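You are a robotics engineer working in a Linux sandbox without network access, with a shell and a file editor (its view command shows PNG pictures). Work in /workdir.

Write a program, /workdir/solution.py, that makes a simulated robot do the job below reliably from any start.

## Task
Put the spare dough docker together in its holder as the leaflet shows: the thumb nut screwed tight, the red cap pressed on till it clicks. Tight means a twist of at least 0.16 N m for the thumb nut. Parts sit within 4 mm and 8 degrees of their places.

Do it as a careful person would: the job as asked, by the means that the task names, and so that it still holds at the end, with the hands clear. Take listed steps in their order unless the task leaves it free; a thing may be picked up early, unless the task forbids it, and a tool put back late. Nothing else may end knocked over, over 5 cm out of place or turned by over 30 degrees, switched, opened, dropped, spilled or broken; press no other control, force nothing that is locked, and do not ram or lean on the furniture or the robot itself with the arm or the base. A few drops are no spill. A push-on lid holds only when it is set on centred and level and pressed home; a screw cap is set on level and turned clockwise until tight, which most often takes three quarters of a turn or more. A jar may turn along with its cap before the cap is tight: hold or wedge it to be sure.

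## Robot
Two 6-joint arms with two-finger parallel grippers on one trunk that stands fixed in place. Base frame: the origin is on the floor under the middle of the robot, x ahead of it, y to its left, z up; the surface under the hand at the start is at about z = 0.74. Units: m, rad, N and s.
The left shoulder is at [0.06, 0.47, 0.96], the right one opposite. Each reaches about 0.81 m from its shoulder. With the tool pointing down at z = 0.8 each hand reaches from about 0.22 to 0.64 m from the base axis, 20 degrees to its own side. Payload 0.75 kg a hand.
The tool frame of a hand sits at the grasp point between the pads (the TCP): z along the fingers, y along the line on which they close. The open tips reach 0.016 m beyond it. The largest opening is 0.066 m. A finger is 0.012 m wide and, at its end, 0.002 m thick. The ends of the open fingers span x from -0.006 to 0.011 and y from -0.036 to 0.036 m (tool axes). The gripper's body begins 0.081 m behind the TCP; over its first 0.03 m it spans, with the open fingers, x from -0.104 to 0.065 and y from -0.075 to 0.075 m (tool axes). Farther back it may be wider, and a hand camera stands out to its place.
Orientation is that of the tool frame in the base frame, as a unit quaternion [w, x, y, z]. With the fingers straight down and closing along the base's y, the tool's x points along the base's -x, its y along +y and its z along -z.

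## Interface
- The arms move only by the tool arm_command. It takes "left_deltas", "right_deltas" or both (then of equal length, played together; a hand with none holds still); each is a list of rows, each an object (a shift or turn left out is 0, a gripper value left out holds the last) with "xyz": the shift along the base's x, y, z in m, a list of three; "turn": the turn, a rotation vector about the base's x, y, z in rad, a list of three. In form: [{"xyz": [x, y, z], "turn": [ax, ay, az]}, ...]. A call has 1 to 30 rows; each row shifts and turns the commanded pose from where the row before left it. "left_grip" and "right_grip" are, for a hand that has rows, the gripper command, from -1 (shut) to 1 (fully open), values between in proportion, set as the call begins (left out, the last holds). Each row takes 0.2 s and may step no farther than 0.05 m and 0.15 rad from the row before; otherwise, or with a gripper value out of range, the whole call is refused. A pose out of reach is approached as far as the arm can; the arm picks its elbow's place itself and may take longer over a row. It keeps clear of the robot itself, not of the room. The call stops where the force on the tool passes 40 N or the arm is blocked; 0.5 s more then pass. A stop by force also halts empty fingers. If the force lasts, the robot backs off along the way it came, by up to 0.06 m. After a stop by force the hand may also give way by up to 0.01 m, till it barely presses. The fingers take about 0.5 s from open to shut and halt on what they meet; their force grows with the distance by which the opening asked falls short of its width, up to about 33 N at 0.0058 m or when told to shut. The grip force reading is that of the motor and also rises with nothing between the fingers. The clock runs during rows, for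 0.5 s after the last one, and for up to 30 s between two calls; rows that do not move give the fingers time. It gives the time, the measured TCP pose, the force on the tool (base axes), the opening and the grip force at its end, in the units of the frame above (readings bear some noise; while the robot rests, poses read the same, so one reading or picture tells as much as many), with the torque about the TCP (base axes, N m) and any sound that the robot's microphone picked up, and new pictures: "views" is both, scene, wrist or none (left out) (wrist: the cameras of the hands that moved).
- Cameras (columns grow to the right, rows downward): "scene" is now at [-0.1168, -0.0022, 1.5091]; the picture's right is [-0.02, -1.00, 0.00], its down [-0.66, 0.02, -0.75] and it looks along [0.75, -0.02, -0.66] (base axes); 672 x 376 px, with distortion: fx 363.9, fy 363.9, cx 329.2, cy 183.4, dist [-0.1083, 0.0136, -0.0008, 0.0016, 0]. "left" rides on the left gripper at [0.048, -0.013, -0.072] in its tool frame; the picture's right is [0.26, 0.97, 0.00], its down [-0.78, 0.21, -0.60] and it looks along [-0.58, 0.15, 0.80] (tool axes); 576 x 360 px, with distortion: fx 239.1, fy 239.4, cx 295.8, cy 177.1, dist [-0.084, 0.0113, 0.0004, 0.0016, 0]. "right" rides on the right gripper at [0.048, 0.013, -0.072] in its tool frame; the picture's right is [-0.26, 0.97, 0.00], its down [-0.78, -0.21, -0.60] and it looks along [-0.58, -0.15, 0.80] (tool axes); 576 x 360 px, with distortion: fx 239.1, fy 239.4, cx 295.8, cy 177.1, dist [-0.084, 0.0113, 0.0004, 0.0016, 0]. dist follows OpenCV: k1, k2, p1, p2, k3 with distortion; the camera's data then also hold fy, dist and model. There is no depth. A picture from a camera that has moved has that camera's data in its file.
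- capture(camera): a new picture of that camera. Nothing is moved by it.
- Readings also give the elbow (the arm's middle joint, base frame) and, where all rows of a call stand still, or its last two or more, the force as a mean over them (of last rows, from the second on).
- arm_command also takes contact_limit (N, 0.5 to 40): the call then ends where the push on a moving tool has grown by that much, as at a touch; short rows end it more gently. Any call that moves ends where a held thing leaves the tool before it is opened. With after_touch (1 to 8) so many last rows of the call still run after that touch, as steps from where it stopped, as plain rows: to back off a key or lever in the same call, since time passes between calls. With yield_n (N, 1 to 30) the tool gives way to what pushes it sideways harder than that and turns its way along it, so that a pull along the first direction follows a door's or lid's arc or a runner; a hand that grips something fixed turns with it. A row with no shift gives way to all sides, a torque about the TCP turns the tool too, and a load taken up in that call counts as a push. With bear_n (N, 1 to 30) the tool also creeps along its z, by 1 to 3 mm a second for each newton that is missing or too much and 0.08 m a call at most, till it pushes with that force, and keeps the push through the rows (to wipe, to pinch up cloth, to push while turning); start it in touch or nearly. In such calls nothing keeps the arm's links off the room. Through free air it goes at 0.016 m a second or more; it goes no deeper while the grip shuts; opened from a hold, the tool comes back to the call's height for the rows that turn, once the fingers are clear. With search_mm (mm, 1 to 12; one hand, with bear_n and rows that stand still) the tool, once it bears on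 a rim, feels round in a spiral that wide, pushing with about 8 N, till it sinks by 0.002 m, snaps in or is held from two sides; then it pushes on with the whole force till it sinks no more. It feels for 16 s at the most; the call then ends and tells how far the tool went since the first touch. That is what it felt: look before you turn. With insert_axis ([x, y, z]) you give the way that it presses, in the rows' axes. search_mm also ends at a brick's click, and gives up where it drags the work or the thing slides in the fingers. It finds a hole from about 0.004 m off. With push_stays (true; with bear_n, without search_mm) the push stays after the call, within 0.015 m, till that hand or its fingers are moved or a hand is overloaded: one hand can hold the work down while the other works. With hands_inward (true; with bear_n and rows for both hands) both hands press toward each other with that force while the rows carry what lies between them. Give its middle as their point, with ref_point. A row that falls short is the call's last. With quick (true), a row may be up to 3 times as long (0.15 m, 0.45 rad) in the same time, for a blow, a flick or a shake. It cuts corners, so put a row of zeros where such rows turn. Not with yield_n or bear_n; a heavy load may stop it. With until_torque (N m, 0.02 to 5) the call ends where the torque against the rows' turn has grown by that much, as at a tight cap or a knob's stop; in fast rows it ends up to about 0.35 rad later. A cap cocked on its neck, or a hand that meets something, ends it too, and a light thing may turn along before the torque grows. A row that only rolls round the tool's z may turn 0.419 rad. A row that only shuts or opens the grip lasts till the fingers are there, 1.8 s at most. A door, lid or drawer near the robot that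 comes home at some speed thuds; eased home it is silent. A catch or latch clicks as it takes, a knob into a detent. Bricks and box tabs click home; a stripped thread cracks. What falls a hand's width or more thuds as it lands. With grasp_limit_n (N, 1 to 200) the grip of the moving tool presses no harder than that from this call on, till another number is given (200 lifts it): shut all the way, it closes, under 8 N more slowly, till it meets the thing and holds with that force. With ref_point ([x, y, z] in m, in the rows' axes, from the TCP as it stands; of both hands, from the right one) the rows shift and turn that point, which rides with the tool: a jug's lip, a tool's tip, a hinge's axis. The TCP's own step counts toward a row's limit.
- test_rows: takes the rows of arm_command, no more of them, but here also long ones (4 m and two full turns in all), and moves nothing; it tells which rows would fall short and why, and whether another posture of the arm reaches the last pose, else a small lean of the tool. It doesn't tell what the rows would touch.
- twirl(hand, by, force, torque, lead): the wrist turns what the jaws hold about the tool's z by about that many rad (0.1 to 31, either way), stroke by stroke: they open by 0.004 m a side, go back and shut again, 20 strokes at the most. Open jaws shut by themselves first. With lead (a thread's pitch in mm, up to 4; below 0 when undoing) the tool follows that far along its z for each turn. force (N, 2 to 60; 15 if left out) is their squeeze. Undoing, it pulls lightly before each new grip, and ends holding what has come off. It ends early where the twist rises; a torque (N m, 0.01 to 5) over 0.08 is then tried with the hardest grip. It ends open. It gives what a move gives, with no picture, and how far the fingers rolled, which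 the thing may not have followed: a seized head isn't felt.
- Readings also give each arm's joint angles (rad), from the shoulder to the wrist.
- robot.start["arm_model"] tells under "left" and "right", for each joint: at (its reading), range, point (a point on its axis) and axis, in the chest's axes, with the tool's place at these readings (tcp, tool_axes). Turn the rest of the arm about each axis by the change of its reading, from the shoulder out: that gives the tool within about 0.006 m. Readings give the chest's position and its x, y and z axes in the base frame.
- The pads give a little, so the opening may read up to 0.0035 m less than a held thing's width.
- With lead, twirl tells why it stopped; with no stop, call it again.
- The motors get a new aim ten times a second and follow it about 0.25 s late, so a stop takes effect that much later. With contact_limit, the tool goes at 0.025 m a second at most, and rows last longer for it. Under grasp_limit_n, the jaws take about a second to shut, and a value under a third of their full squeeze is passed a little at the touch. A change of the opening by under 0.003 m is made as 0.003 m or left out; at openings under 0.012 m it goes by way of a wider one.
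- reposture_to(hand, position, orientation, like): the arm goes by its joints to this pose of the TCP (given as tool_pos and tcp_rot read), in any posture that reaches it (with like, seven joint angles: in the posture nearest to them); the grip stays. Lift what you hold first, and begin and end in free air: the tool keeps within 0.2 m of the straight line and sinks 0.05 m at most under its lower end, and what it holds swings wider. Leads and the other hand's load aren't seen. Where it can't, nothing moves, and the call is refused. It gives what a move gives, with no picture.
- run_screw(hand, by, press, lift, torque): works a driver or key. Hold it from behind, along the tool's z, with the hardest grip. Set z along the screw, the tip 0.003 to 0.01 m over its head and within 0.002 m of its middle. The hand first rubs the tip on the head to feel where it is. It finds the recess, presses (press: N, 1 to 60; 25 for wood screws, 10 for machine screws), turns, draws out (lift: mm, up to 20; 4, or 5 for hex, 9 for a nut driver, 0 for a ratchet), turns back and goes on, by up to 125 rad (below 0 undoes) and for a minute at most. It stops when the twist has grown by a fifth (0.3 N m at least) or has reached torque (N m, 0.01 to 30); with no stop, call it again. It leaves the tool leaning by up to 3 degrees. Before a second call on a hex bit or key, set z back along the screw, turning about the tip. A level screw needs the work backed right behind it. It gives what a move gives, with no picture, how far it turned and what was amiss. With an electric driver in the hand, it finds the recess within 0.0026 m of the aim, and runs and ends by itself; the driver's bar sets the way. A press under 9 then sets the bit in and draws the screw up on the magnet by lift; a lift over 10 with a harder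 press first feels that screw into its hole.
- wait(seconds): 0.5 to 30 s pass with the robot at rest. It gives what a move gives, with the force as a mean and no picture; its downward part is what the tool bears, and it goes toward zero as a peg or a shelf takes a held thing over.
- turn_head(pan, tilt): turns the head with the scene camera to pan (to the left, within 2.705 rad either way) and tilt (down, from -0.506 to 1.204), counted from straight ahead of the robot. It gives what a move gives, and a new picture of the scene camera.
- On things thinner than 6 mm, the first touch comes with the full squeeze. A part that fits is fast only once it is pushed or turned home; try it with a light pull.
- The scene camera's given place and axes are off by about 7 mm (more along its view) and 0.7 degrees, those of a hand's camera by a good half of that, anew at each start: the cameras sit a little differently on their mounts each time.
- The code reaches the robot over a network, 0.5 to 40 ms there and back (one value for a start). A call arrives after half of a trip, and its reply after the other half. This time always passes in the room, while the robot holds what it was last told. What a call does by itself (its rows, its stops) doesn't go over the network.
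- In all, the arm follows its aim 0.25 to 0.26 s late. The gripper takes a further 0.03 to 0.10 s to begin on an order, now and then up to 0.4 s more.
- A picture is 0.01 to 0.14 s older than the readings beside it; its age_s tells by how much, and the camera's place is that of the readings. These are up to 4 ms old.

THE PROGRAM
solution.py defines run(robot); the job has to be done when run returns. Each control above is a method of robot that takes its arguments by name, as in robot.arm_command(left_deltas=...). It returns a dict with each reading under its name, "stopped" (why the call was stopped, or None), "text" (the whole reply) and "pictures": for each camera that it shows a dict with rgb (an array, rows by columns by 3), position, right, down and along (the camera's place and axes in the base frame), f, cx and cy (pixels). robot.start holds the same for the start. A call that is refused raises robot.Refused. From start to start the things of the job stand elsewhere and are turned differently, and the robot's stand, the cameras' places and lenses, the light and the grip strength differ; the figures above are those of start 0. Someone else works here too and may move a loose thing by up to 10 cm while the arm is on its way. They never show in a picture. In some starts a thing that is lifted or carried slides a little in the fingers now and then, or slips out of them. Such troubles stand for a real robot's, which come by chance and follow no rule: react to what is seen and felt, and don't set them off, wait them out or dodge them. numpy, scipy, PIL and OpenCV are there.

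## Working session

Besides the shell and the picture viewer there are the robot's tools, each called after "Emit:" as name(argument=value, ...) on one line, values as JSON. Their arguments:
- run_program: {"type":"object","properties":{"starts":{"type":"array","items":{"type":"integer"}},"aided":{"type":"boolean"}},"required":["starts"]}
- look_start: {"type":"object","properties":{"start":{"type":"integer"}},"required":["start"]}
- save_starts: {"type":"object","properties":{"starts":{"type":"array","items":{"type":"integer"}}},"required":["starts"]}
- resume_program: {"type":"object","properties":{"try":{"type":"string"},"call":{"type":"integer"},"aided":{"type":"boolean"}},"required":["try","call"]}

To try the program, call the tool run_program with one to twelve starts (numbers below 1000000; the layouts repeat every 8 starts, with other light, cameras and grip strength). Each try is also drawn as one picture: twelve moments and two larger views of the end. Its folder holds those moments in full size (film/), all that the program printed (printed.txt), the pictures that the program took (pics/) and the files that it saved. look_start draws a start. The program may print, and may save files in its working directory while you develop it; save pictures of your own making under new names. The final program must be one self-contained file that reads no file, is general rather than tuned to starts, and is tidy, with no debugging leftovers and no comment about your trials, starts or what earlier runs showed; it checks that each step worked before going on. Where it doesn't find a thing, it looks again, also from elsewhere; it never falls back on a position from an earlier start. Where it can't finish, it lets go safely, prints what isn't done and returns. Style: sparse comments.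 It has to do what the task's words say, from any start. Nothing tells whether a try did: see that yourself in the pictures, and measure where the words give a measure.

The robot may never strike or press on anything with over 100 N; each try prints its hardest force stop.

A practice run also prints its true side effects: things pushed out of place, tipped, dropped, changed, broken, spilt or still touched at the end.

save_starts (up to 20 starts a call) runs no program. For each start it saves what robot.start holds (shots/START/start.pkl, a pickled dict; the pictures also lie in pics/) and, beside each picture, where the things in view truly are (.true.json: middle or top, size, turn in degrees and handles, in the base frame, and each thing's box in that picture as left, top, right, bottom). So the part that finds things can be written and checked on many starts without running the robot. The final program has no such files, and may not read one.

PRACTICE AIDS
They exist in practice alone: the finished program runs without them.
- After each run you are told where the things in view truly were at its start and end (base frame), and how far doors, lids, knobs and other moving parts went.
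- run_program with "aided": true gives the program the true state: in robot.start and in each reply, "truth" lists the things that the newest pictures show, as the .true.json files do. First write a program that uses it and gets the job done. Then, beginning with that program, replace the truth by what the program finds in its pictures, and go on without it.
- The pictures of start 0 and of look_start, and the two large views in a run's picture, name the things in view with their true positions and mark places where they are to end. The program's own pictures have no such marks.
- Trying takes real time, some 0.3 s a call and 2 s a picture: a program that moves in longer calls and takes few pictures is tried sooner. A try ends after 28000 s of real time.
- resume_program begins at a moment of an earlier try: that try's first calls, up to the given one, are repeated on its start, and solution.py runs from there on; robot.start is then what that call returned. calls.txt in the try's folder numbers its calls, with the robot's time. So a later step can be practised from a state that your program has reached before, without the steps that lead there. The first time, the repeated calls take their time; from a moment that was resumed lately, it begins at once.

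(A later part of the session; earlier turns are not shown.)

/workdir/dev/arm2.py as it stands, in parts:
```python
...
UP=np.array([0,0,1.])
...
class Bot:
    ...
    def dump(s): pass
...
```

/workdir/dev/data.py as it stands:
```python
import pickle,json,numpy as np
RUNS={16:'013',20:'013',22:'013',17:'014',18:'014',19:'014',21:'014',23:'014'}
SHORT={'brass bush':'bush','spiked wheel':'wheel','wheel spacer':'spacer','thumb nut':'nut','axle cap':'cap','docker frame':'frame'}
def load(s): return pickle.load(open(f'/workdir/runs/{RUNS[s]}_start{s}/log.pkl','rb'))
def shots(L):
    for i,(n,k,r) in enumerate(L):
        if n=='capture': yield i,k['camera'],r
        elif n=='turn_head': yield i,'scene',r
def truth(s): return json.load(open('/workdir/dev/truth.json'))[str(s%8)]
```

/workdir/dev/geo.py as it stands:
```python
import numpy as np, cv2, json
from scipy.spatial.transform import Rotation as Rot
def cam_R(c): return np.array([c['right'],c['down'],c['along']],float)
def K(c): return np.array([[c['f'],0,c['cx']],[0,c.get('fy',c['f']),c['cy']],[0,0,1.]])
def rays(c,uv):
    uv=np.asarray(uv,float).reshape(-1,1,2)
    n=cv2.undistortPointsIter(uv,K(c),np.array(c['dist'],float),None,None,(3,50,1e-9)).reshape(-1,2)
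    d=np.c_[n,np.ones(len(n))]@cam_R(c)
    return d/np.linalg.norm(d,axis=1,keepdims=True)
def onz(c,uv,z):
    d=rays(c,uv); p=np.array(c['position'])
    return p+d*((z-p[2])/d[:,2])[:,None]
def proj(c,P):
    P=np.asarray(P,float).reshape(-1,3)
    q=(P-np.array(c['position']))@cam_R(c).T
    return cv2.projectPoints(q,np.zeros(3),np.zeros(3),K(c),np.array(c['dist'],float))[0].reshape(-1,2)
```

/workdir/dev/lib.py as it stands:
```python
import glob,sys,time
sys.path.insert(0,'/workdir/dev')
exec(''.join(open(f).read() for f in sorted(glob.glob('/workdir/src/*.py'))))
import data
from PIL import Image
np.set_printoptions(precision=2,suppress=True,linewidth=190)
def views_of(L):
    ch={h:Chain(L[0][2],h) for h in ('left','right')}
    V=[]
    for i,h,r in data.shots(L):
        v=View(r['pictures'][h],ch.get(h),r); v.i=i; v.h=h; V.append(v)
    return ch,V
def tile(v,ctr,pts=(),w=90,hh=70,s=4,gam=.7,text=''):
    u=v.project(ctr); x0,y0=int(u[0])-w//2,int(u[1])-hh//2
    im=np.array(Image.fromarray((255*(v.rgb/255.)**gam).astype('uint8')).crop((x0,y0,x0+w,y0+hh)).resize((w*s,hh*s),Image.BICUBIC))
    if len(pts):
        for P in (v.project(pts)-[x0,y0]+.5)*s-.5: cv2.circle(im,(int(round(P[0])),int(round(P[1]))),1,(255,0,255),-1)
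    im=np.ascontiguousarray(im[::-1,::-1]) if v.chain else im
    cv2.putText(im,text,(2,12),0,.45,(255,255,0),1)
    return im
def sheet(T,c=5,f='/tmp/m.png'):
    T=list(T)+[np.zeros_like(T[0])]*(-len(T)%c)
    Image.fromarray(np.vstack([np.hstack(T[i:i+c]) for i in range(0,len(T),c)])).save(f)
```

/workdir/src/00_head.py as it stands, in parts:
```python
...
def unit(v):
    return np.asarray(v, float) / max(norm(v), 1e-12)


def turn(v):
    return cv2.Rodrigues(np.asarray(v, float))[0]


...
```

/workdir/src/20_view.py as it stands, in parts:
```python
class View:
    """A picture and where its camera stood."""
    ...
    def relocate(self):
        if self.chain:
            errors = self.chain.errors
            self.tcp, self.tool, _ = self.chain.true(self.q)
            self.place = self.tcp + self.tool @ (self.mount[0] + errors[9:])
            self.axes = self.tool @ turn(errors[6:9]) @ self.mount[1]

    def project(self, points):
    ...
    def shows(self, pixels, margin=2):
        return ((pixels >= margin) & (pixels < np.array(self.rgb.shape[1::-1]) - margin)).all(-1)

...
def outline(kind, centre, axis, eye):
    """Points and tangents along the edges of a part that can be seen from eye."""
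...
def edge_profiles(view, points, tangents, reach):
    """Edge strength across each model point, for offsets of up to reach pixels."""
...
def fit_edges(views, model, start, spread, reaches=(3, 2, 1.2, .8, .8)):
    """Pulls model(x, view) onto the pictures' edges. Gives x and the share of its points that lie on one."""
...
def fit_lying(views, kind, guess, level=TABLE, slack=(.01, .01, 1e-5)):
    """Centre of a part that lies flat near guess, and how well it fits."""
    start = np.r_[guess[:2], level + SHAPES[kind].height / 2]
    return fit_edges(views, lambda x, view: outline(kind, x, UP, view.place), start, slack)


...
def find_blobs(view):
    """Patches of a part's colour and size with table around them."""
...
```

View /workdir/start0/pics/000_scene.png

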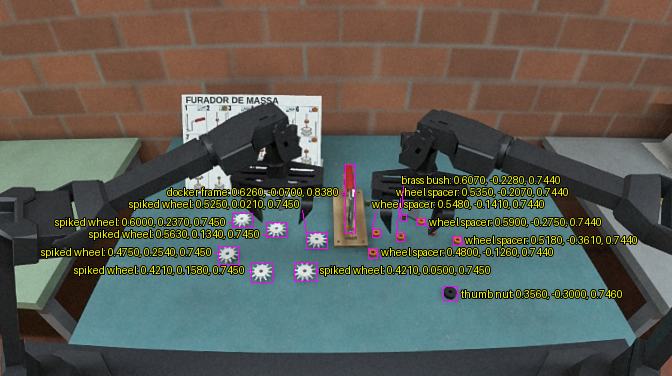

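```bash
cd /workdir && cat > /tmp/t.py <<'E'
import sys; sys.path.insert(0,'/workdir/dev')
from lib import *
ch,V=views_of(data.load(16))
print(len(V),[v.h[0] for v in V])
def pic(v,s=.55):
    im=cv2.resize(v.rgb,(int(576*s),int(360*s)),interpolation=cv2.INTER_AREA); im=np.ascontiguousarray(im[::-1,::-1]); cv2.putText(im,f'{V.index(v)} {v.h}',(2,12),0,.45,(255,255,0),1); return im
sheet([pic(v) for v in V[1:] if v.h=='right'][:20],c=4)
E
python3 /tmp/t.py
```

```text
30 ['s', 'l', 'l', 'l', 'l', 'l', 'l', 'l', 'l', 'l', 'l', 'l', 'l', 'l', 'l', 'r', 'r', 'r', 'r', 'r', 'r', 'r', 'r', 'r', 'r', 'r', 'r', 'r', 'r', 'r']
```

View /tmp/m.png

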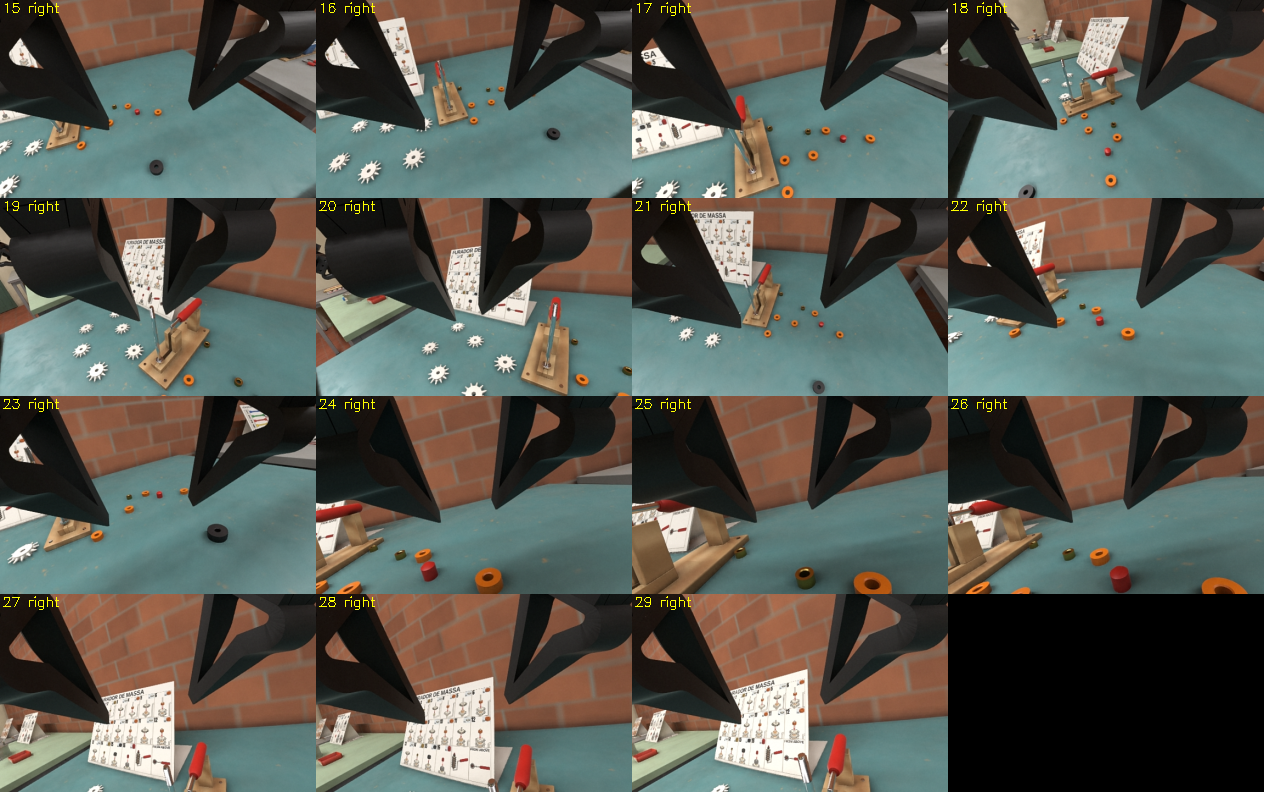

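```bash
cd /workdir && cat > src/30_survey.py <<'E'


def adjust(chains, marks, sightings, scatter, steps=3):
    """Moves the arms' calibrations and the marks until (view, mark, pixel) sightings agree."""
    spread = np.repeat([.02, .05, .007, .007], 3)
    views = list(dict.fromkeys(view for view, _, _ in sightings))
    index = {view: [i for v, i, _ in sightings if v is view] for view in views}
    seen = {view: np.array([pixel for v, _, pixel in sightings if v is view]) for view in views}
    first = 12 * len(chains)

    def misses(view, shift=0):
        view.relocate()
        return (view.project(marks[index[view]] + shift) - seen[view]).ravel()

    for _ in range(steps):
        size = first + 2 * len(marks) + 1
        prior = np.r_[np.ones(first), np.full(size - first - 1, .05), .5]
        rows = [np.diag(prior)]
        wanted = [np.r_[np.concatenate([-c.errors / spread for c in chains]), np.zeros(size - first)]]
        for view in views:
            miss, errors, base = misses(view), view.chain.errors, 12 * chains.index(view.chain)
            slopes = np.zeros((len(miss), size))
            for k in range(12):
                errors[k] += 1e-5
                slopes[:, base + k] = (misses(view) - miss) * 1e5 * spread[k]
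                errors[k] -= 1e-5
            for k in range(2):
                slopes[np.arange(len(miss)), first + 2 * np.repeat(index[view], 2) + k] = \
                    (misses(view, np.eye(3)[k] * 1e-5) - miss) * 100
            weight = np.repeat((scatter ** 2 + (miss.reshape(-1, 2) ** 2).sum(1) / 4) ** -.5, 2)
            rows.append(slopes * weight[:, None])
            wanted.append(-miss * weight)
        step = np.linalg.lstsq(np.vstack(rows), np.concatenate(wanted), rcond=None)[0]
        for k, chain in enumerate(chains):
            chain.errors += step[12 * k:12 * k + 12] * spread
        marks[:, :2] += step[first:-1].reshape(-1, 2) * 1e-3
    return np.concatenate([norm(misses(view).reshape(-1, 2), axis=1) for view in views])


def calibrate(chains, views, parts):
    """Finds the joint zeros and camera mounts from wrist views of the parts. Gives the parts' places."""
    kinds, marks = np.array([p.kind for p in parts]), np.array([p.place for p in parts])
    blobs = [(view, blob) for view in views for blob in find_blobs(view) if blob.kind in kinds]
    for gate in (45, 30, 20, 12, 8, 5, 3):
        sightings = []
        for view, blob in blobs:
            apart = norm(view.project(marks) - blob.pixel, axis=1) + 1e3 * (kinds != blob.kind)
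            if apart.min() < gate:
                sightings.append((view, apart.argmin(), blob.pixel))
        misses = adjust(chains, marks, sightings, gate / 6, 2)
    return marks, misses, len(blobs)
E
cat > /tmp/t.py <<'E'
import sys; sys.path.insert(0,'/workdir/dev')
from lib import *
for s in data.RUNS:
    ch,V=views_of(data.load(s)); T=[t for t in data.truth(s) if t['kind']!='frame']
    B=find_blobs(V[0])
    B=[b for b in B if min(norm(np.array(t['c'])-b.place) for t in T if t['kind']==b.kind)<.035]
    W=[v for v in V if v.h=='left'][:9]+[v for v in V if v.h=='right'][:9]
    t0=time.time(); marks,mis,n=calibrate(list(ch.values()),W,B)
    E=np.array([min((m-t['c'] for t in T if t['kind']==b.kind),key=norm) for b,m in zip(B,marks)])*1e3
    print(s,len(B),n,len(mis),'med %.2f'%np.median(mis),'err',E.mean(0)[:2],E.std(0)[:2],'t %.1f'%(time.time()-t0))
    for c in ch.values(): print('    ',np.degrees(c.errors[:9]),c.errors[9:]*1e3)
E
python3 /tmp/t.py
```

```text
16 15 196 133 med 0.35 err [4.09 5.4 ] [1.43 0.9 ] t 1.0
     [ 0.59  0.25 -0.16 -3.01 -0.42 -1.5   0.37  0.57  0.02] [ 2.69  2.04 -3.52]
     [ 0.44  0.3  -0.56 -0.25 -0.8   3.88 -0.01  0.16  0.08] [ 5.39 -0.18  1.85]
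20 15 233 144 med 0.36 err [-6.86 -2.64] [1.87 1.07] t 1.0
     [ 1.87  0.18 -0.09 -4.26  0.75 -0.7   0.19  0.41 -0.  ] [ 9.42  2.66 -9.64]
     [ 0.4  -0.04  0.66 -2.13  1.87  2.38  0.36 -0.27  0.04] [-2.7  -2.69  0.26]
22 15 169 115 med 0.34 err [3.97 5.58] [2.84 1.5 ] t 0.9
     [-0.09  0.18  0.16 -1.54 -0.23 -0.17 -0.16 -0.18  0.01] [ -1.06  -1.65 -12.26]
     [ 1.54 -0.18  0.23 -2.53 -2.39 -3.19  0.07 -0.19 -0.04] [-3.27 -3.25  7.08]
17 15 192 129 med 0.38 err [-6.07 -1.64] [0.68 0.43] t 0.9
     [ 0.1  -0.13  0.29  0.1   0.85  0.04 -0.12 -0.34  0.  ] [ 1.39  0.03 -7.24]
     [ 1.45  0.33 -0.17 -5.19  1.45 -0.52 -0.1  -0.21 -0.02] [-1.64  3.74  1.6 ]
18 15 198 132 med 0.35 err [2.22 3.9 ] [2.48 1.14] t 0.9
     [-0.36  0.04  0.21 -0.45  0.3  -1.78 -0.05  0.36  0.03] [ 4.01  1.79 -7.56]
     [ 2.56  0.17 -0.48 -5.79 -1.41  3.14 -0.32 -0.51  0.05] [-0.72  3.26 -2.2 ]
19 15 181 118 med 0.43 err [-5.46  7.45] [4.15 1.91] t 0.9
     [-0.34  0.48  0.   -1.54  3.55  1.16 -0.06 -0.18 -0.02] [-10.92   3.09   5.66]
     [ 1.72  0.21  0.07 -2.17 -1.47 -1.38 -0.13 -0.34 -0.04] [ 2.63  5.34 -1.52]
21 15 174 125 med 0.35 err [2.8  5.22] [2.43 0.83] t 0.9
     [-0.19  0.09 -0.27 -0.66  0.7  -1.35  0.03  0.25  0.04] [-4.42 -2.16  2.85]
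     [-0.51 -0.63  0.26  2.92 -1.41  1.19 -0.27 -0.25  0.03] [-0.46 -1.89 -3.29]
23 15 201 131 med 0.37 err [ 2.15 -1.88] [0.38 0.36] t 0.9
     [-0.78 -0.23  0.01  2.73 -0.41  3.77  0.09  0.08 -0.06] [-2.28 -1.26 -2.67]
     [ 0.36  0.26 -0.29 -1.55 -0.11 -2.32 -0.14 -0.12 -0.03] [-4.59 -5.48  1.84]
```

```bash
cd /workdir && cat > /tmp/t.py <<'E'
import sys; sys.path.insert(0,'/workdir/dev')
from lib import *
s=int(sys.argv[1])
ch,V=views_of(data.load(s)); T=[t for t in data.truth(s) if t['kind']!='frame']
B=find_blobs(V[0])
B=[b for b in B if min(norm(np.array(t['c'])-b.place) for t in T if t['kind']==b.kind)<.035]
W=[v for v in V if v.h=='left'][:9]+[v for v in V if v.h=='right'][:9]
marks,mis,n=calibrate(list(ch.values()),W,B)
tiles=[]; Q={}
t0=time.time()
for v in W:
    for b,m in zip(B,marks):
        if not v.shows(v.project(m),12) or norm(v.place-m)>.5: continue
        x,q=fit_lying([v],b.kind,m)
        d=v.project(x)-v.project(m)
        Q.setdefault(b.kind,[]).append(q)
        tiles.append((b.kind,q,tile(v,x,outline(b.kind,x,UP,v.place)[0][::2],w=44,hh=34,s=4,text=f'{q:.2f} {d[0]:.1f} {d[1]:.1f}')))
print(time.time()-t0,len(tiles))
for k in Q: print(k,np.sort(Q[k]))
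out=[]
for k in Q: 
    tt=[t for t in tiles if t[0]==k]; out+= [t[2] for t in tt[::max(1,len(tt)//7)][:7]]
sheet(out,c=7)
E
python3 /tmp/t.py 16
```

```text
1.200263500213623 122
wheel [0.24 0.28 0.34 0.45 0.45 0.53 0.66 0.7  0.71 0.72 0.72 0.74 0.75 0.75 0.76 0.76 0.76 0.78 0.79 0.79 0.82 0.82 0.82 0.83 0.83 0.83 0.83 0.83 0.83 0.83 0.83 0.84 0.84 0.84 0.84 0.84 0.86
 0.86 0.86 0.86 0.86 0.86 0.86 0.87 0.87 0.88 0.88 0.89 0.89 0.89 0.91 0.91 0.92 0.92]
spacer [0.   0.11 0.44 0.6  0.66 0.7  0.9  0.92 0.92 0.93 0.93 0.94 0.94 0.94 0.95 0.95 0.95 0.95 0.95 0.97 0.97 0.97 0.97 0.97 0.97 0.97 0.98 0.98 0.98 0.98 0.99 0.99 0.99 0.99 0.99 0.99 0.99
 0.99 1.   1.   1.   1.  ]
bush [0.23 0.38 0.5  0.69 0.76 0.78 0.85 0.88 0.89 0.9  0.91 0.93 0.93 0.93]
nut [0.88 0.92 0.98 0.98 0.99]
cap [0.   0.98 0.98 1.   1.   1.   1.  ]
```

View /tmp/m.png

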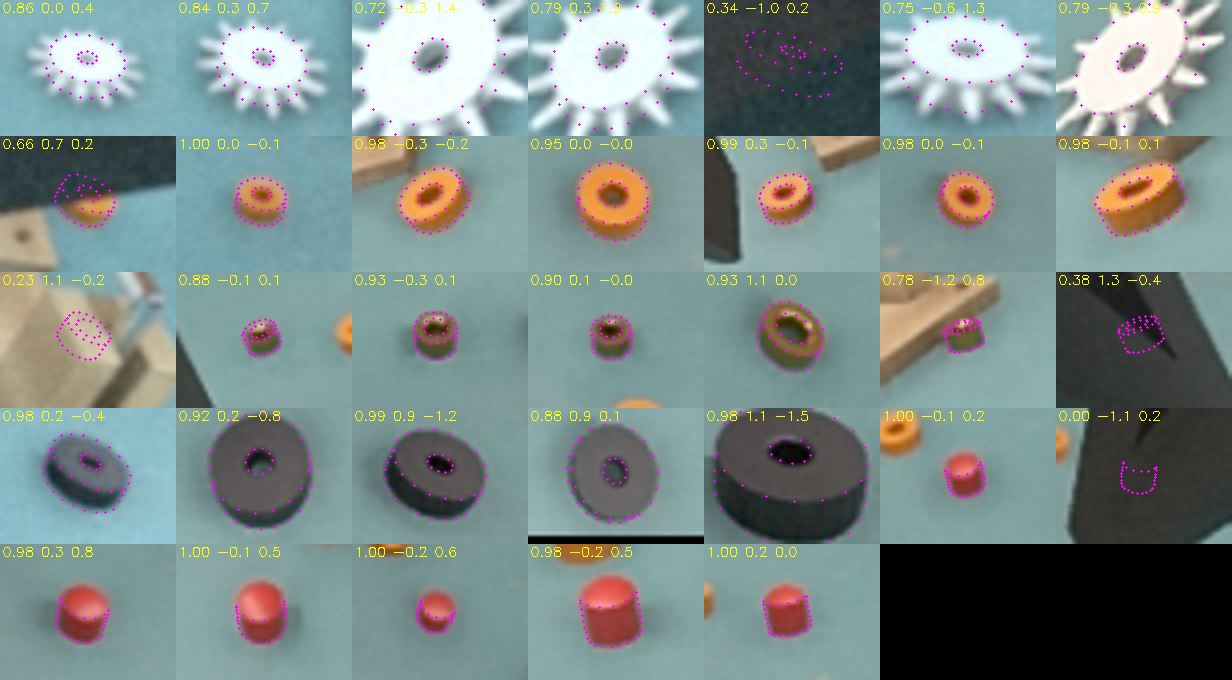

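```bash
cd /workdir && python3 - <<'E'
import re
s=open('src/30_survey.py').read()
s=s.replace("""        misses = adjust(chains, marks, sightings, gate / 6, 2)
    return marks, misses, len(blobs)
""","""        adjust(chains, marks, sightings, gate / 6, 2)
    for _ in range(2):
        sightings = []
        for view in views:
            for i, (kind, mark) in enumerate(zip(kinds, marks)):
                if view.shows(view.project(mark), 12) and norm(mark - view.place) < .5:
                    place, quality = fit_lying([view], kind, mark)
                    if quality > .72:
                        sightings.append((view, i, view.project(place)))
        misses = adjust(chains, marks, sightings, .15)
    return marks, misses, len(blobs)
""")
open('src/30_survey.py','w').write(s)
E
cat > /tmp/t.py <<'E'
import sys; sys.path.insert(0,'/workdir/dev')
from lib import *
tiles=[]
for s in data.RUNS:
    ch,V=views_of(data.load(s)); T=[t for t in data.truth(s) if t['kind']!='frame']
    B=find_blobs(V[0])
    B=[b for b in B if min(norm(np.array(t['c'])-b.place) for t in T if t['kind']==b.kind)<.035]
    W=[v for v in V if v.h=='left'][:9]+[v for v in V if v.h=='right'][:9]
    t0=time.time(); marks,mis,n=calibrate(list(ch.values()),W,B)
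    E=np.array([min((m-t['c'] for t in T if t['kind']==b.kind),key=norm) for b,m in zip(B,marks)])*1e3
    print(s,len(B),n,len(mis),'med %.2f p90 %.2f'%(np.median(mis),np.percentile(mis,90)),'err',E.mean(0)[:2],E.std(0)[:2],'t %.1f'%(time.time()-t0))
    for c in ch.values(): print('    ',np.degrees(c.errors[:9]),c.errors[9:]*1e3)
    for v in (W[4],W[13]):
        P=np.array([v.tcp+v.tool@[x,k*v.opening/2,.016] for k in (-1,1) for x in (.01,0)])
        tiles.append(tile(v,P.mean(0),P,w=90,hh=60,s=3,text=str(s)+v.h))
sheet(tiles,c=4)
E
python3 /tmp/t.py
```

```text
16 15 196 101 med 0.19 p90 0.44 err [3.61 5.2 ] [1.18 0.47] t 2.6
     [ 0.63  0.11 -0.01 -3.   -0.47 -1.4   0.31  0.34  0.01] [ 5.23  1.04 -2.73]
     [ 0.42  0.49 -0.61 -0.22 -0.81  3.78  0.05  0.27  0.11] [ 4.96  0.44 -0.36]
20 15 233 97 med 0.18 p90 0.49 err [-7.23 -3.28] [2.58 1.  ] t 2.5
     [ 1.9   0.08 -0.11 -4.27  0.74 -0.64  0.07  0.17  0.  ] [12.26  1.3  -8.21]
     [ 0.38  0.2   0.5  -2.11  1.99  2.35  0.32 -0.31  0.02] [-2.19 -2.98 -0.88]
22 15 169 81 med 0.18 p90 0.41 err [4.   5.16] [2.54 1.18] t 2.3
     [-0.04  0.01  0.23 -1.57 -0.23 -0.18 -0.12 -0.33 -0.  ] [  0.8   -1.46 -10.62]
     [ 1.5  -0.02  0.17 -2.51 -2.38 -3.25  0.09 -0.15 -0.04] [-3.31 -3.01  5.57]
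17 15 192 112 med 0.25 p90 0.62 err [-6.49 -1.57] [0.45 0.27] t 2.7
     [ 0.09 -0.41  0.5   0.1   0.8   0.15 -0.11 -0.55  0.02] [ 3.93 -0.67 -5.81]
     [ 1.52  0.52 -0.21 -5.21  1.43 -0.56 -0.1  -0.02 -0.01] [-3.18  3.61 -0.41]
18 15 198 96 med 0.18 p90 0.40 err [2.03 3.32] [2.11 0.82] t 2.5
     [-0.3  -0.09  0.27 -0.48  0.26 -1.69 -0.02  0.36  0.07] [ 5.06  1.6  -6.59]
     [ 2.47  0.34 -0.45 -5.75 -1.47  3.16 -0.2  -0.37 -0.  ] [-1.54  4.61 -5.11]
19 15 181 87 med 0.16 p90 0.56 err [-5.33  7.35] [3.93 1.68] t 2.7
     [-0.43  0.52 -0.25 -1.49  3.72  1.11 -0.32 -0.49 -0.03] [-7.49  0.78  7.87]
     [ 1.67  0.49 -0.23 -2.12 -1.31 -1.48 -0.1  -0.48 -0.06] [ 3.8   5.7  -2.38]
21 15 174 86 med 0.21 p90 0.47 err [3.03 5.66] [2.2  0.68] t 2.5
     [-0.2  -0.   -0.27 -0.69  0.71 -1.29  0.07  0.06  0.05] [-1.56 -1.77  3.97]
     [-0.49 -0.38  0.02  2.93 -1.3   1.11 -0.23 -0.25  0.04] [-0.37 -1.86 -4.13]
23 15 201 104 med 0.16 p90 0.38 err [ 2.02 -1.88] [0.37 0.35] t 2.6
     [-0.76 -0.4   0.05  2.67 -0.39  3.91  0.14 -0.12 -0.05] [ 0.47 -1.34 -1.21]
     [ 0.3   0.42 -0.32 -1.5  -0.14 -2.31  0.03 -0.07 -0.09] [-5.03 -3.96 -0.1 ]
```

View /tmp/m.png

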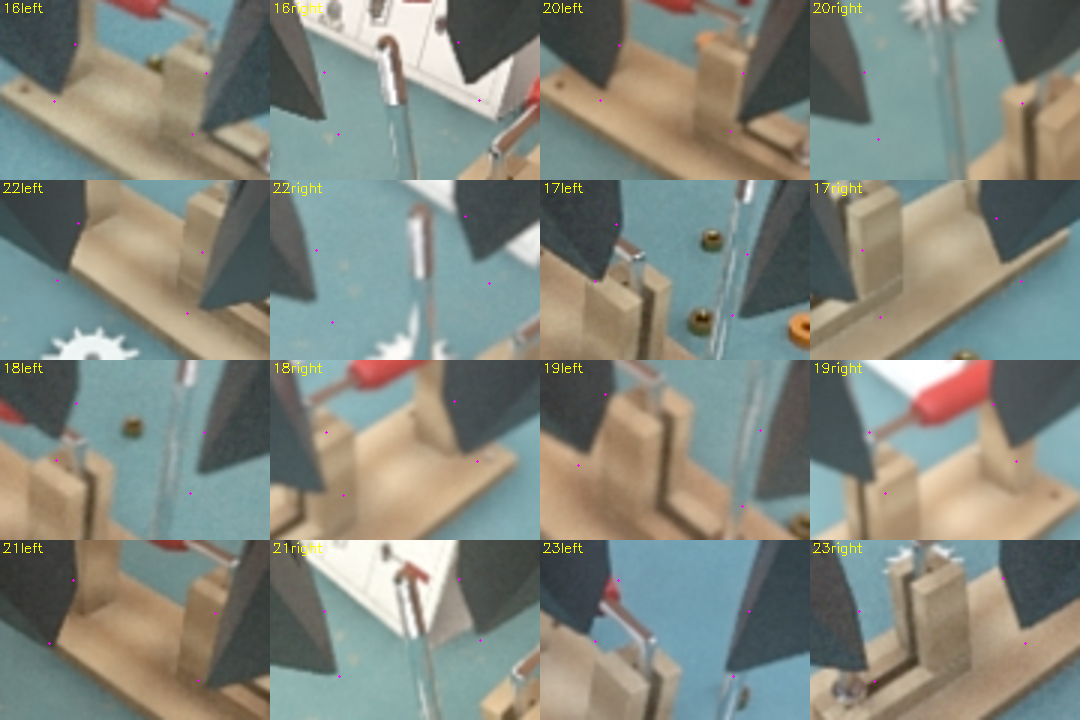

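```bash
cd /workdir && cat > /tmp/t.py <<'E'
import sys; sys.path.insert(0,'/workdir/dev')
from lib import *
ch,V=views_of(data.load(23))
tiles=[]
for h in ('left','right'):
    W=[v for v in V if v.h==h]
    for v in (W[0],W[4]):
        P=np.array([v.tcp+v.tool@[x,k*v.opening/2,.016] for k in (-1,1) for x in (.01,0)])
        tiles.append(tile(v,v.tcp+v.tool@[-.008,0,.016],P,w=320,hh=190,s=2,gam=.45,text=v.h+str(v.opening)))
sheet(tiles,c=2)
E
python3 /tmp/t.py; cat dev/fing.py
```

```text
import sys; sys.path.insert(0,'dev')
from base import *
from geo import *
L=pickle.load(open('runs/005_start8/log.pkl','rb'))
caps={'left':[],'right':[]}
for n,k,r in L:
    if n=='capture' and k['camera']!='scene': caps[k['camera']].append(r)
mount={'left':([-0.17,-0.14,0.02],[7.3,-2.7,-5.9]),'right':([0.31,-0.04,0.02],[-4.4,2.6,11.])}
def px(x,y,ox,oy): return [170+(x-ox)/2.1-.26,90+(y-oy)/2.1-.26]
pts={'left':{'A':(-1,[px(1215,63,1100,0),px(743,82,550,0)]),'B':(1,[px(1519,136,1100,0),px(901,120,550,0)]),'A2':(-1,[px(1213,97,1100,0)]),'B2':(1,[px(1500,175,1100,0),px(882,155,550,0)])},
'right':{'A':(-1,[px(1158,474,1100,350),px(692,453,550,350)]),'B':(1,[px(1530,381,1100,350),px(879,405,550,350)]),'A2':(-1,[px(1182,516,1100,350),px(712,497,550,350)]),'B2':(1,[px(1531,436,1100,350)])}}
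for h in caps:
    r=caps[h][-1]; c=r['pictures'][h]; p,R=pose(r,h)
    t=R.T@(c['position']-p); Rc=R.T@cam_R(c).T
    print(h,t,Rc.T)
    Rw=(rv(D(mount[h][0]))@Rc).T
    ct={**c,'right':Rw[0],'down':Rw[1],'along':Rw[2],'position':t+np.array(mount[h][1])/1e3}
    for k,(s,uv) in pts[h].items():
        for u,w in zip(uv,(.033,.01645)):
            d=rays(ct,[u])[0]; X=ct['position']+d*(s*w-ct['position'][1])/d[1]
            print(k,w,(X*1e3).round(1))
    for a,b in (('A','B'),('A2','B2')):
        da=rays(ct,pts[h][a][1][:1])[0]; db=rays(ct,pts[h][b][1][:1])[0]
        k=np.linalg.lstsq(np.c_[-da,db],[0,.066,0],rcond=None)[0]; print('pair',a,(ct['position']+da*k[0])*1e3,(ct['position']+db*k[1])*1e3)
```

View /tmp/m.png

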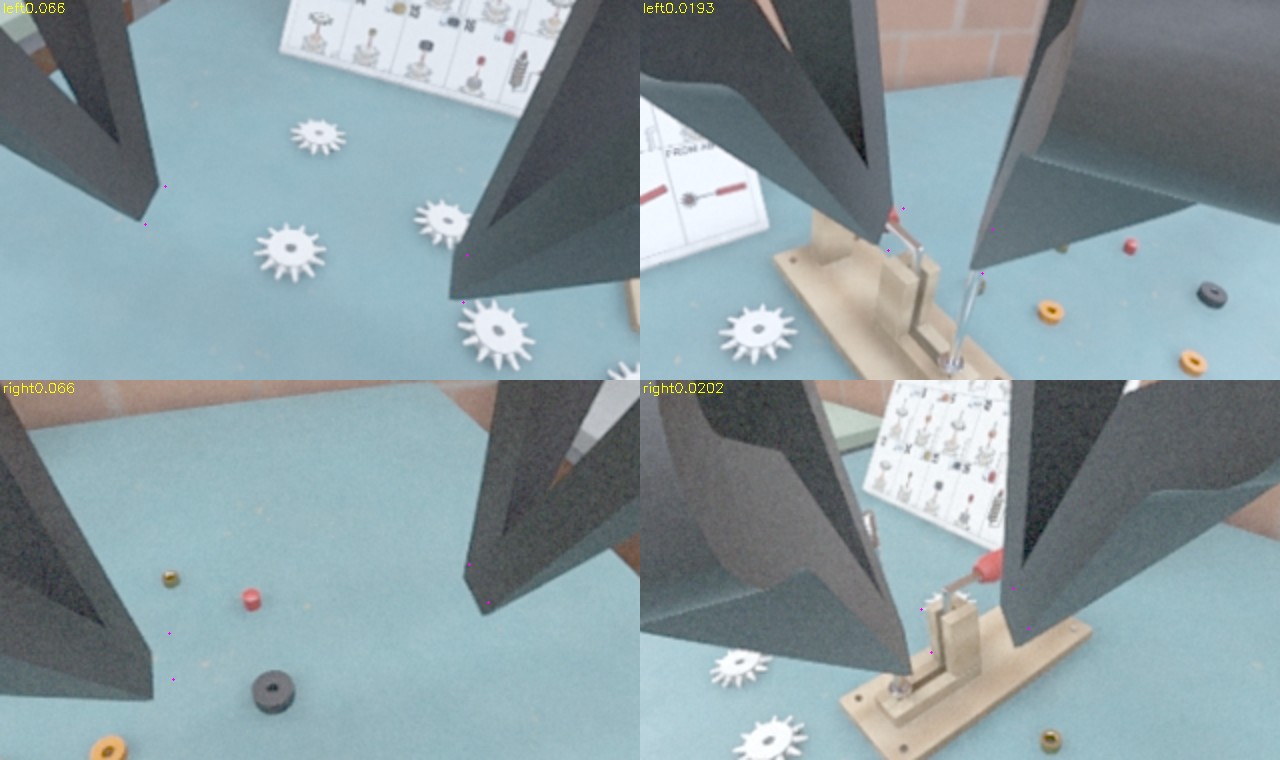

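```bash
cd /workdir && cat > dev/fing2.py <<'E'
import sys; sys.path.insert(0,'/workdir/dev')
from lib import *
import copy,pickle
S=[]
for s in data.RUNS:
    ch,V=views_of(data.load(s)); T=[t for t in data.truth(s) if t['kind']!='frame']
    B=find_blobs(V[0])
    B=[b for b in B if min(norm(np.array(t['c'])-b.place) for t in T if t['kind']==b.kind)<.035]
    W=[v for v in V if v.h=='left'][:9]+[v for v in V if v.h=='right'][:9]
    calibrate(list(ch.values()),W,B)
    for h in ch:
        op=[v for v in V if v.h==h and v.opening>.065]
        out=[]
        for grp in (op,[v for v in V if v.h==h and .04<v.opening<.045],[v for v in V if v.h==h and v.opening<.025]):
            if not grp: continue
            v=copy.copy(grp[0]); v.rgb=np.sort([g.rgb.max(2) for g in grp],0)[len(grp)//2][...,None].repeat(3,2)
            v.opening=np.mean([g.opening for g in grp])
            v.place=v.mount[0]+v.chain.errors[9:]; v.axes=turn(v.chain.errors[6:9])@v.mount[1]
            out.append({k:getattr(v,k) for k in ('rgb','focal','centre','dist','place','axes','opening')})
        S.append((s,h,ch[h].errors.copy(),out))
pickle.dump(S,open('/tmp/fing.pkl','wb'))
E
python3 dev/fing2.py; cat > /tmp/t.py <<'E'
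import sys; sys.path.insert(0,'/workdir/dev')
from lib import *
import pickle
S=pickle.load(open('/tmp/fing.pkl','rb'))
def mk(d):
    v=View.__new__(View); v.__dict__.update(d); v.chain=None; return v
S=[(s,h,e,[mk(d) for d in o]) for s,h,e,o in S]
def fingers(w,g):
    P=[];Tn=[]
    for k in (-1,1):
        a=np.array([g[0],k*w/2,.016]); b=np.array([.010,k*w/2,.016]); c=np.array([.010,k*(w/2+g[1]),.016])
        for p,d,t in ((a,b-a,np.linspace(.2,.8,7)),(a,np.array([g[2],0,-1]),np.linspace(.002,.02,8)),(c,np.array([g[3],k*g[4],-1]),np.linspace(.002,.02,8))):
            P.append(p+t[:,None]*d); Tn.append(np.tile(unit(d),(len(t),1)))
    return np.vstack(P),np.vstack(Tn)
g=np.array([0,.001,-.25,.25,.3])
tiles=[]
for s,h,e,vs in S[14:16]:
    for v in vs[::2]:
        tiles.append(tile(v,np.array([-.008,0,.016]),fingers(v.opening,g)[0],w=320,hh=190,s=2,gam=.45)[::-1,::-1])
sheet(tiles,c=2)
E
python3 /tmp/t.py
```

```text
(no output)
```

View /tmp/m.png

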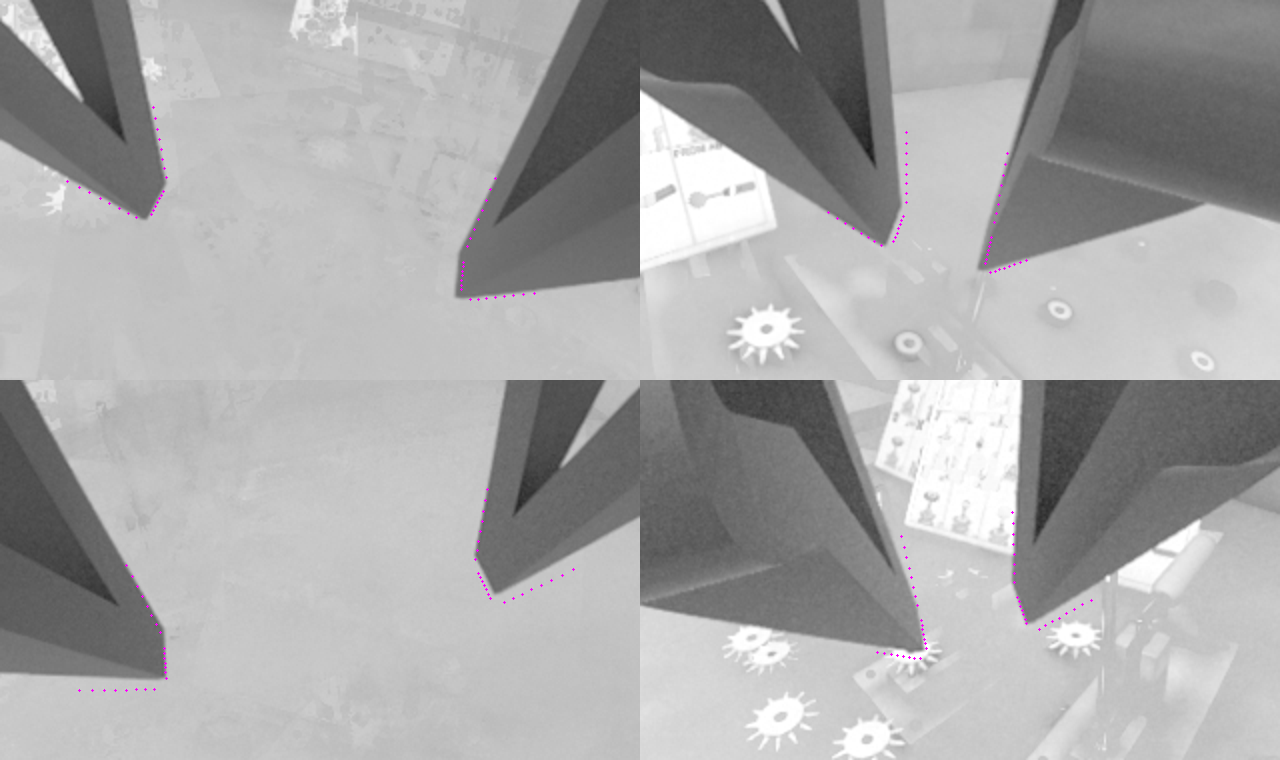

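```bash
cd /workdir && cat > /tmp/t.py <<'E'
import sys; sys.path.insert(0,'/workdir/dev')
from lib import *
import pickle
S=pickle.load(open('/tmp/fing.pkl','rb'))
def mk(d):
    v=View.__new__(View); v.__dict__.update(d); v.chain=None; return v
S=[(s,h,e,[mk(d) for d in o]) for s,h,e,o in S]
def fingers(w,g):
    P=[];Tn=[]; w=w+g[5]
    for k in (-1,1):
        a=np.array([g[0],k*w/2,.016]); b=np.array([.010,k*w/2,.016]); c=np.array([.010,k*(w/2+g[1]),.016])
        for p,d,t in ((a,b-a,np.linspace(.2,.8,7)),(a,np.array([g[2],0,-1]),np.linspace(.002,.02,8)),(c,np.array([g[3],k*g[4],-1]),np.linspace(.002,.02,8))):
            P.append(p+t[:,None]*d); Tn.append(np.tile(unit(d),(len(t),1)))
    return np.vstack(P),np.vstack(Tn)
g=np.array([0,.000,-.2,.25,.3,0])
G=[]
for it in range(2):
  G=[]
  for s,h,e,vs in S:
    def model(x,v):
        P,T=fingers(v.opening,x[3:]); return P+x[:3],T
    x,q=fit_edges(vs,model,np.r_[0,0,0,g],[.004]*3+[1e-6]*6,(8,5,3,2))
    x,q=fit_edges(vs,model,x,[.002]*3+[.001,.001,.1,.1,.1,.0005],(3,2,1,1,.8))
    G.append(x)
    if it: print(s,h,len(vs),x[:3]*1e3,x[3:5]*1e3,x[5:8],round(x[8]*1e3,2),round(q,2))
  g=np.median(G,0)[3:]
np.set_printoptions(precision=4); print(g,np.mean(G[::2],0)[:3]*1e3,np.mean(G[1::2],0)[:3]*1e3)
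E
python3 /tmp/t.py
```

```text
16 left 3 [-1.77 -0.02  0.48] [0.31 2.11] [-0.16  0.17  0.52] 0.77 0.79
16 right 3 [-2.14  1.76  0.84] [-0.3   0.02] [-0.14  0.24  0.34] 0.47 0.72
20 left 3 [-2.05 -0.6   1.24] [0.02 0.83] [-0.07  0.22  0.41] 0.53 0.68
20 right 3 [-2.22 -0.09 -0.79] [0.17 1.77] [-0.16  0.19  0.48] 0.35 0.84
22 left 3 [-0.74 -1.4  -1.69] [0.04 2.01] [-0.18  0.18  0.5 ] 0.06 0.78
22 right 3 [-2.13  0.84  0.27] [-0.33 -0.01] [-0.16  0.24  0.33] 0.24 0.85
17 left 3 [-0.48 -0.89  0.63] [0.14 1.74] [-0.17  0.18  0.48] 0.1 0.76
17 right 3 [-2.13  2.02 -0.74] [-0.09  0.93] [-0.19  0.2   0.43] 0.1 0.73
18 left 3 [-2.42  0.09 -0.99] [-0.09  0.94] [-0.09  0.21  0.42] 0.32 0.91
18 right 3 [-1.19  1.7   0.74] [0.1 1.1] [-0.17  0.2   0.44] 0.37 0.79
19 left 3 [-1.05 -0.9  -0.57] [-0.2   1.67] [-0.16  0.19  0.48] 0.02 0.7
19 right 3 [-1.97  0.34 -0.22] [0.17 1.27] [-0.18  0.21  0.44] 0.51 0.88
21 left 3 [-0.29 -0.59  1.51] [-0.2   1.94] [-0.14  0.19  0.48] 0.52 0.72
21 right 3 [-0.58  0.3   1.43] [-0.24  0.77] [-0.15  0.21  0.4 ] 0.4 0.75
23 left 3 [-0.81  0.98  1.84] [-0.22  0.72] [-0.18  0.22  0.39] 0.51 0.67
23 right 3 [-2.65  0.04  0.94] [0.09 2.42] [-0.14  0.17  0.56] 0.68 0.81
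[-0.      0.0012 -0.1557  0.2034  0.44    0.0004] [-1.2022 -0.4171  0.3066] [-1.8769  0.8627  0.3069]
```

```bash
cd /workdir && cat > /tmp/t.py <<'E'
import sys; sys.path.insert(0,'/workdir/dev')
from lib import *
import pickle
S=pickle.load(open('/tmp/fing.pkl','rb'))
def mk(d):
    v=View.__new__(View); v.__dict__.update(d); v.chain=None; return v
S=[(s,h,e,[mk(d) for d in o]) for s,h,e,o in S]
def fingers(w,g):
    P=[];Tn=[]; w=w+g[5]
    for k in (-1,1):
        a=np.array([g[0],k*w/2,.016]); b=np.array([.010,k*w/2,.016+g[6]]); c=np.array([.010,k*(w/2+g[1]),.016])
        for p,d,t in ((a,b-a,np.linspace(.2,.8,7)),(a,np.array([g[2],0,-1]),np.linspace(.002,.02,8)),(c,np.array([g[3],k*g[4],-1]),np.linspace(.002,.02,8))):
            P.append(p+t[:,None]*d); Tn.append(np.tile(unit(d),(len(t),1)))
    return np.vstack(P),np.vstack(Tn)
g=np.array([0,.0012,-.156,.2,.44,0,0])
for it in range(3):
  G=[];M=[]
  for s,h,e,vs in S:
    def model(x,v):
        P,T=fingers(v.opening,x[3:]); return P+x[:3],T
    x,q=fit_edges(vs[:1],model,np.r_[0,0,0,g],[.004]*3+[1e-6]*7,(8,5,3,2))
    x,q=fit_edges(vs[:1],model,x,[.002]*3+[.001,1e-6,.1,.1,.1,1e-6,.001],(3,2,1,1,.8))
    G.append(x)
    m=[]
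    for v in vs:
        px,n,off,st,_=edge_profiles(v,*model(x,v),3); m.append(off[st.argmax(1)])
    M.append(m)
    if it==2: print(s,h,x[:3]*1e3,x[3:5]*1e3,x[5:8],round(x[9]*1e3,2),round(q,2))
  g=np.median(G,0)[3:]
for j in (0,1):
  for k in range(3): print(np.median([m[k] for m in M[j::2]],0))
np.set_printoptions(precision=4); print(g,np.mean(G[::2],0)[:3]*1e3,np.mean(G[1::2],0)[:3]*1e3)
E
python3 /tmp/t.py
```

```text
16 left [-0.89 -0.01 -0.77] [0.12 1.2 ] [-0.19  0.17  0.51] -0.13 0.96
16 right [-2.18  1.94  0.2 ] [0.07 1.2 ] [-0.19  0.21  0.4 ] -0.04 0.96
20 left [-2.3  -1.07  1.1 ] [0.09 1.2 ] [-0.17  0.18  0.49] -0.12 0.93
20 right [-1.8  -0.2  -1.43] [0.1 1.2] [-0.19  0.18  0.51] -0.09 0.93
22 left [-0.43 -1.28 -1.46] [-0.09  1.2 ] [-0.21  0.17  0.56] -0.23 0.8
22 right [-2.1   0.75 -0.05] [0.03 1.2 ] [-0.19  0.2   0.43] -0.08 0.98
17 left [-0.14 -0.8   0.08] [-0.07  1.2 ] [-0.2   0.16  0.57] -0.32 0.83
17 right [-1.98  1.85 -0.61] [0.01 1.2 ] [-0.23  0.17  0.53] -0.15 0.89
18 left [-2.32 -0.08 -1.43] [0.2 1.2] [-0.18  0.2   0.41] -0.01 0.93
18 right [-0.83  1.33 -0.12] [0.17 1.2 ] [-0.21  0.19  0.48] 0.07 0.89
19 left [-0.94 -0.74 -0.2 ] [-0.09  1.2 ] [-0.22  0.17  0.56] -0.25 0.83
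19 right [-1.45  0.38 -1.33] [0.17 1.2 ] [-0.21  0.21  0.42] 0.15 0.89
21 left [ 0.44 -0.11  0.16] [-0.11  1.2 ] [-0.21  0.17  0.54] -0.29 0.89
21 right [-0.35  0.47  0.96] [-0.01  1.2 ] [-0.19  0.18  0.52] -0.12 0.93
23 left [-0.65  0.83  1.08] [0.03 1.2 ] [-0.21  0.18  0.5 ] -0.1 0.91
23 right [-1.56 -0.27 -1.53] [-0.05  1.2 ] [-0.2   0.18  0.54] -0.23 0.83
[-0.75 -0.62 -0.5  -0.5  -0.38 -0.62 -0.62  0.25 -0.25 -0.25 -0.62 -1.12 -1.5  -1.88 -2.12 -0.25 -0.25 -0.12 -0.12 -0.25  0.    0.    0.   -0.25 -0.25 -0.25 -0.25 -0.25  0.    0.    0.
  0.    0.    0.    0.    0.   -0.12 -0.12 -0.38 -0.38 -0.25 -0.25 -0.25 -0.12  0.    0.  ]
[ 0.    0.12  0.25  0.    0.12  0.    0.   -0.62 -1.   -1.25 -1.62 -2.12 -2.5  -2.88 -3.   -0.75 -0.75 -0.75 -0.5  -0.5  -0.62 -0.38 -0.38  0.    0.25  0.    0.12  0.12  0.12  0.    0.12
  0.12  0.25  0.25  0.38  0.5   0.75  1.12 -0.12 -0.12 -0.25 -0.25 -0.25 -0.12 -0.25 -0.25]
[-0.12 -0.12 -0.12 -0.12 -0.12  0.12  0.12 -0.12 -0.75 -1.38 -1.5  -2.12 -2.75 -2.88 -3.    0.    0.    0.    0.12  0.38  0.62  0.75  1.    0.38  0.38  0.38  0.38  0.25  0.38  0.25 -0.38
  0.    0.25  0.38  0.5   0.88  1.25  1.5   0.    0.    0.   -0.12 -0.12 -0.12 -0.12 -0.12]
[ 0.25  0.25  0.12  0.12  0.    0.    0.    0.    0.    0.    0.    0.    0.12  0.12  0.25  0.12  0.    0.   -0.12  0.    0.    0.    0.    0.25  0.25  0.25  0.25  0.38  0.25  0.    0.
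  0.    0.38  0.5   0.75  1.12  1.25  1.5   0.    0.12  0.    0.   -0.12  0.   -0.12  0.  ]
[-0.25 -0.12 -0.25 -0.25 -0.12 -0.38 -0.38  0.38  0.25  0.    0.    0.   -0.12 -0.12 -0.25  0.25  0.25  0.25  0.25  0.25  0.38  0.38  0.38  0.   -0.12  0.    0.    0.12 -0.12 -0.12  0.
  0.5   1.    1.5   2.12  2.5   3.    3.    0.12  0.12  0.12  0.    0.12  0.25  0.12  0.  ]
[-0.5  -0.38 -0.38 -0.62 -0.5  -0.62 -0.75  0.62  0.62  0.25  0.12 -0.25 -0.5  -0.75 -1.38  0.62  1.    0.62  0.5   0.75  0.75  0.88  1.   -0.88 -0.62 -0.62 -0.75 -1.   -1.   -1.12  1.12
  1.75  2.38  2.88  3.    3.    2.12  1.62 -0.38 -0.25 -0.25  0.5  -0.5  -0.62 -0.62 -0.5 ]
[ 0.      0.0012 -0.2023  0.18    0.5124  0.     -0.0001] [-0.9034 -0.4091 -0.1797] [-1.5314  0.7809 -0.49  ]
```

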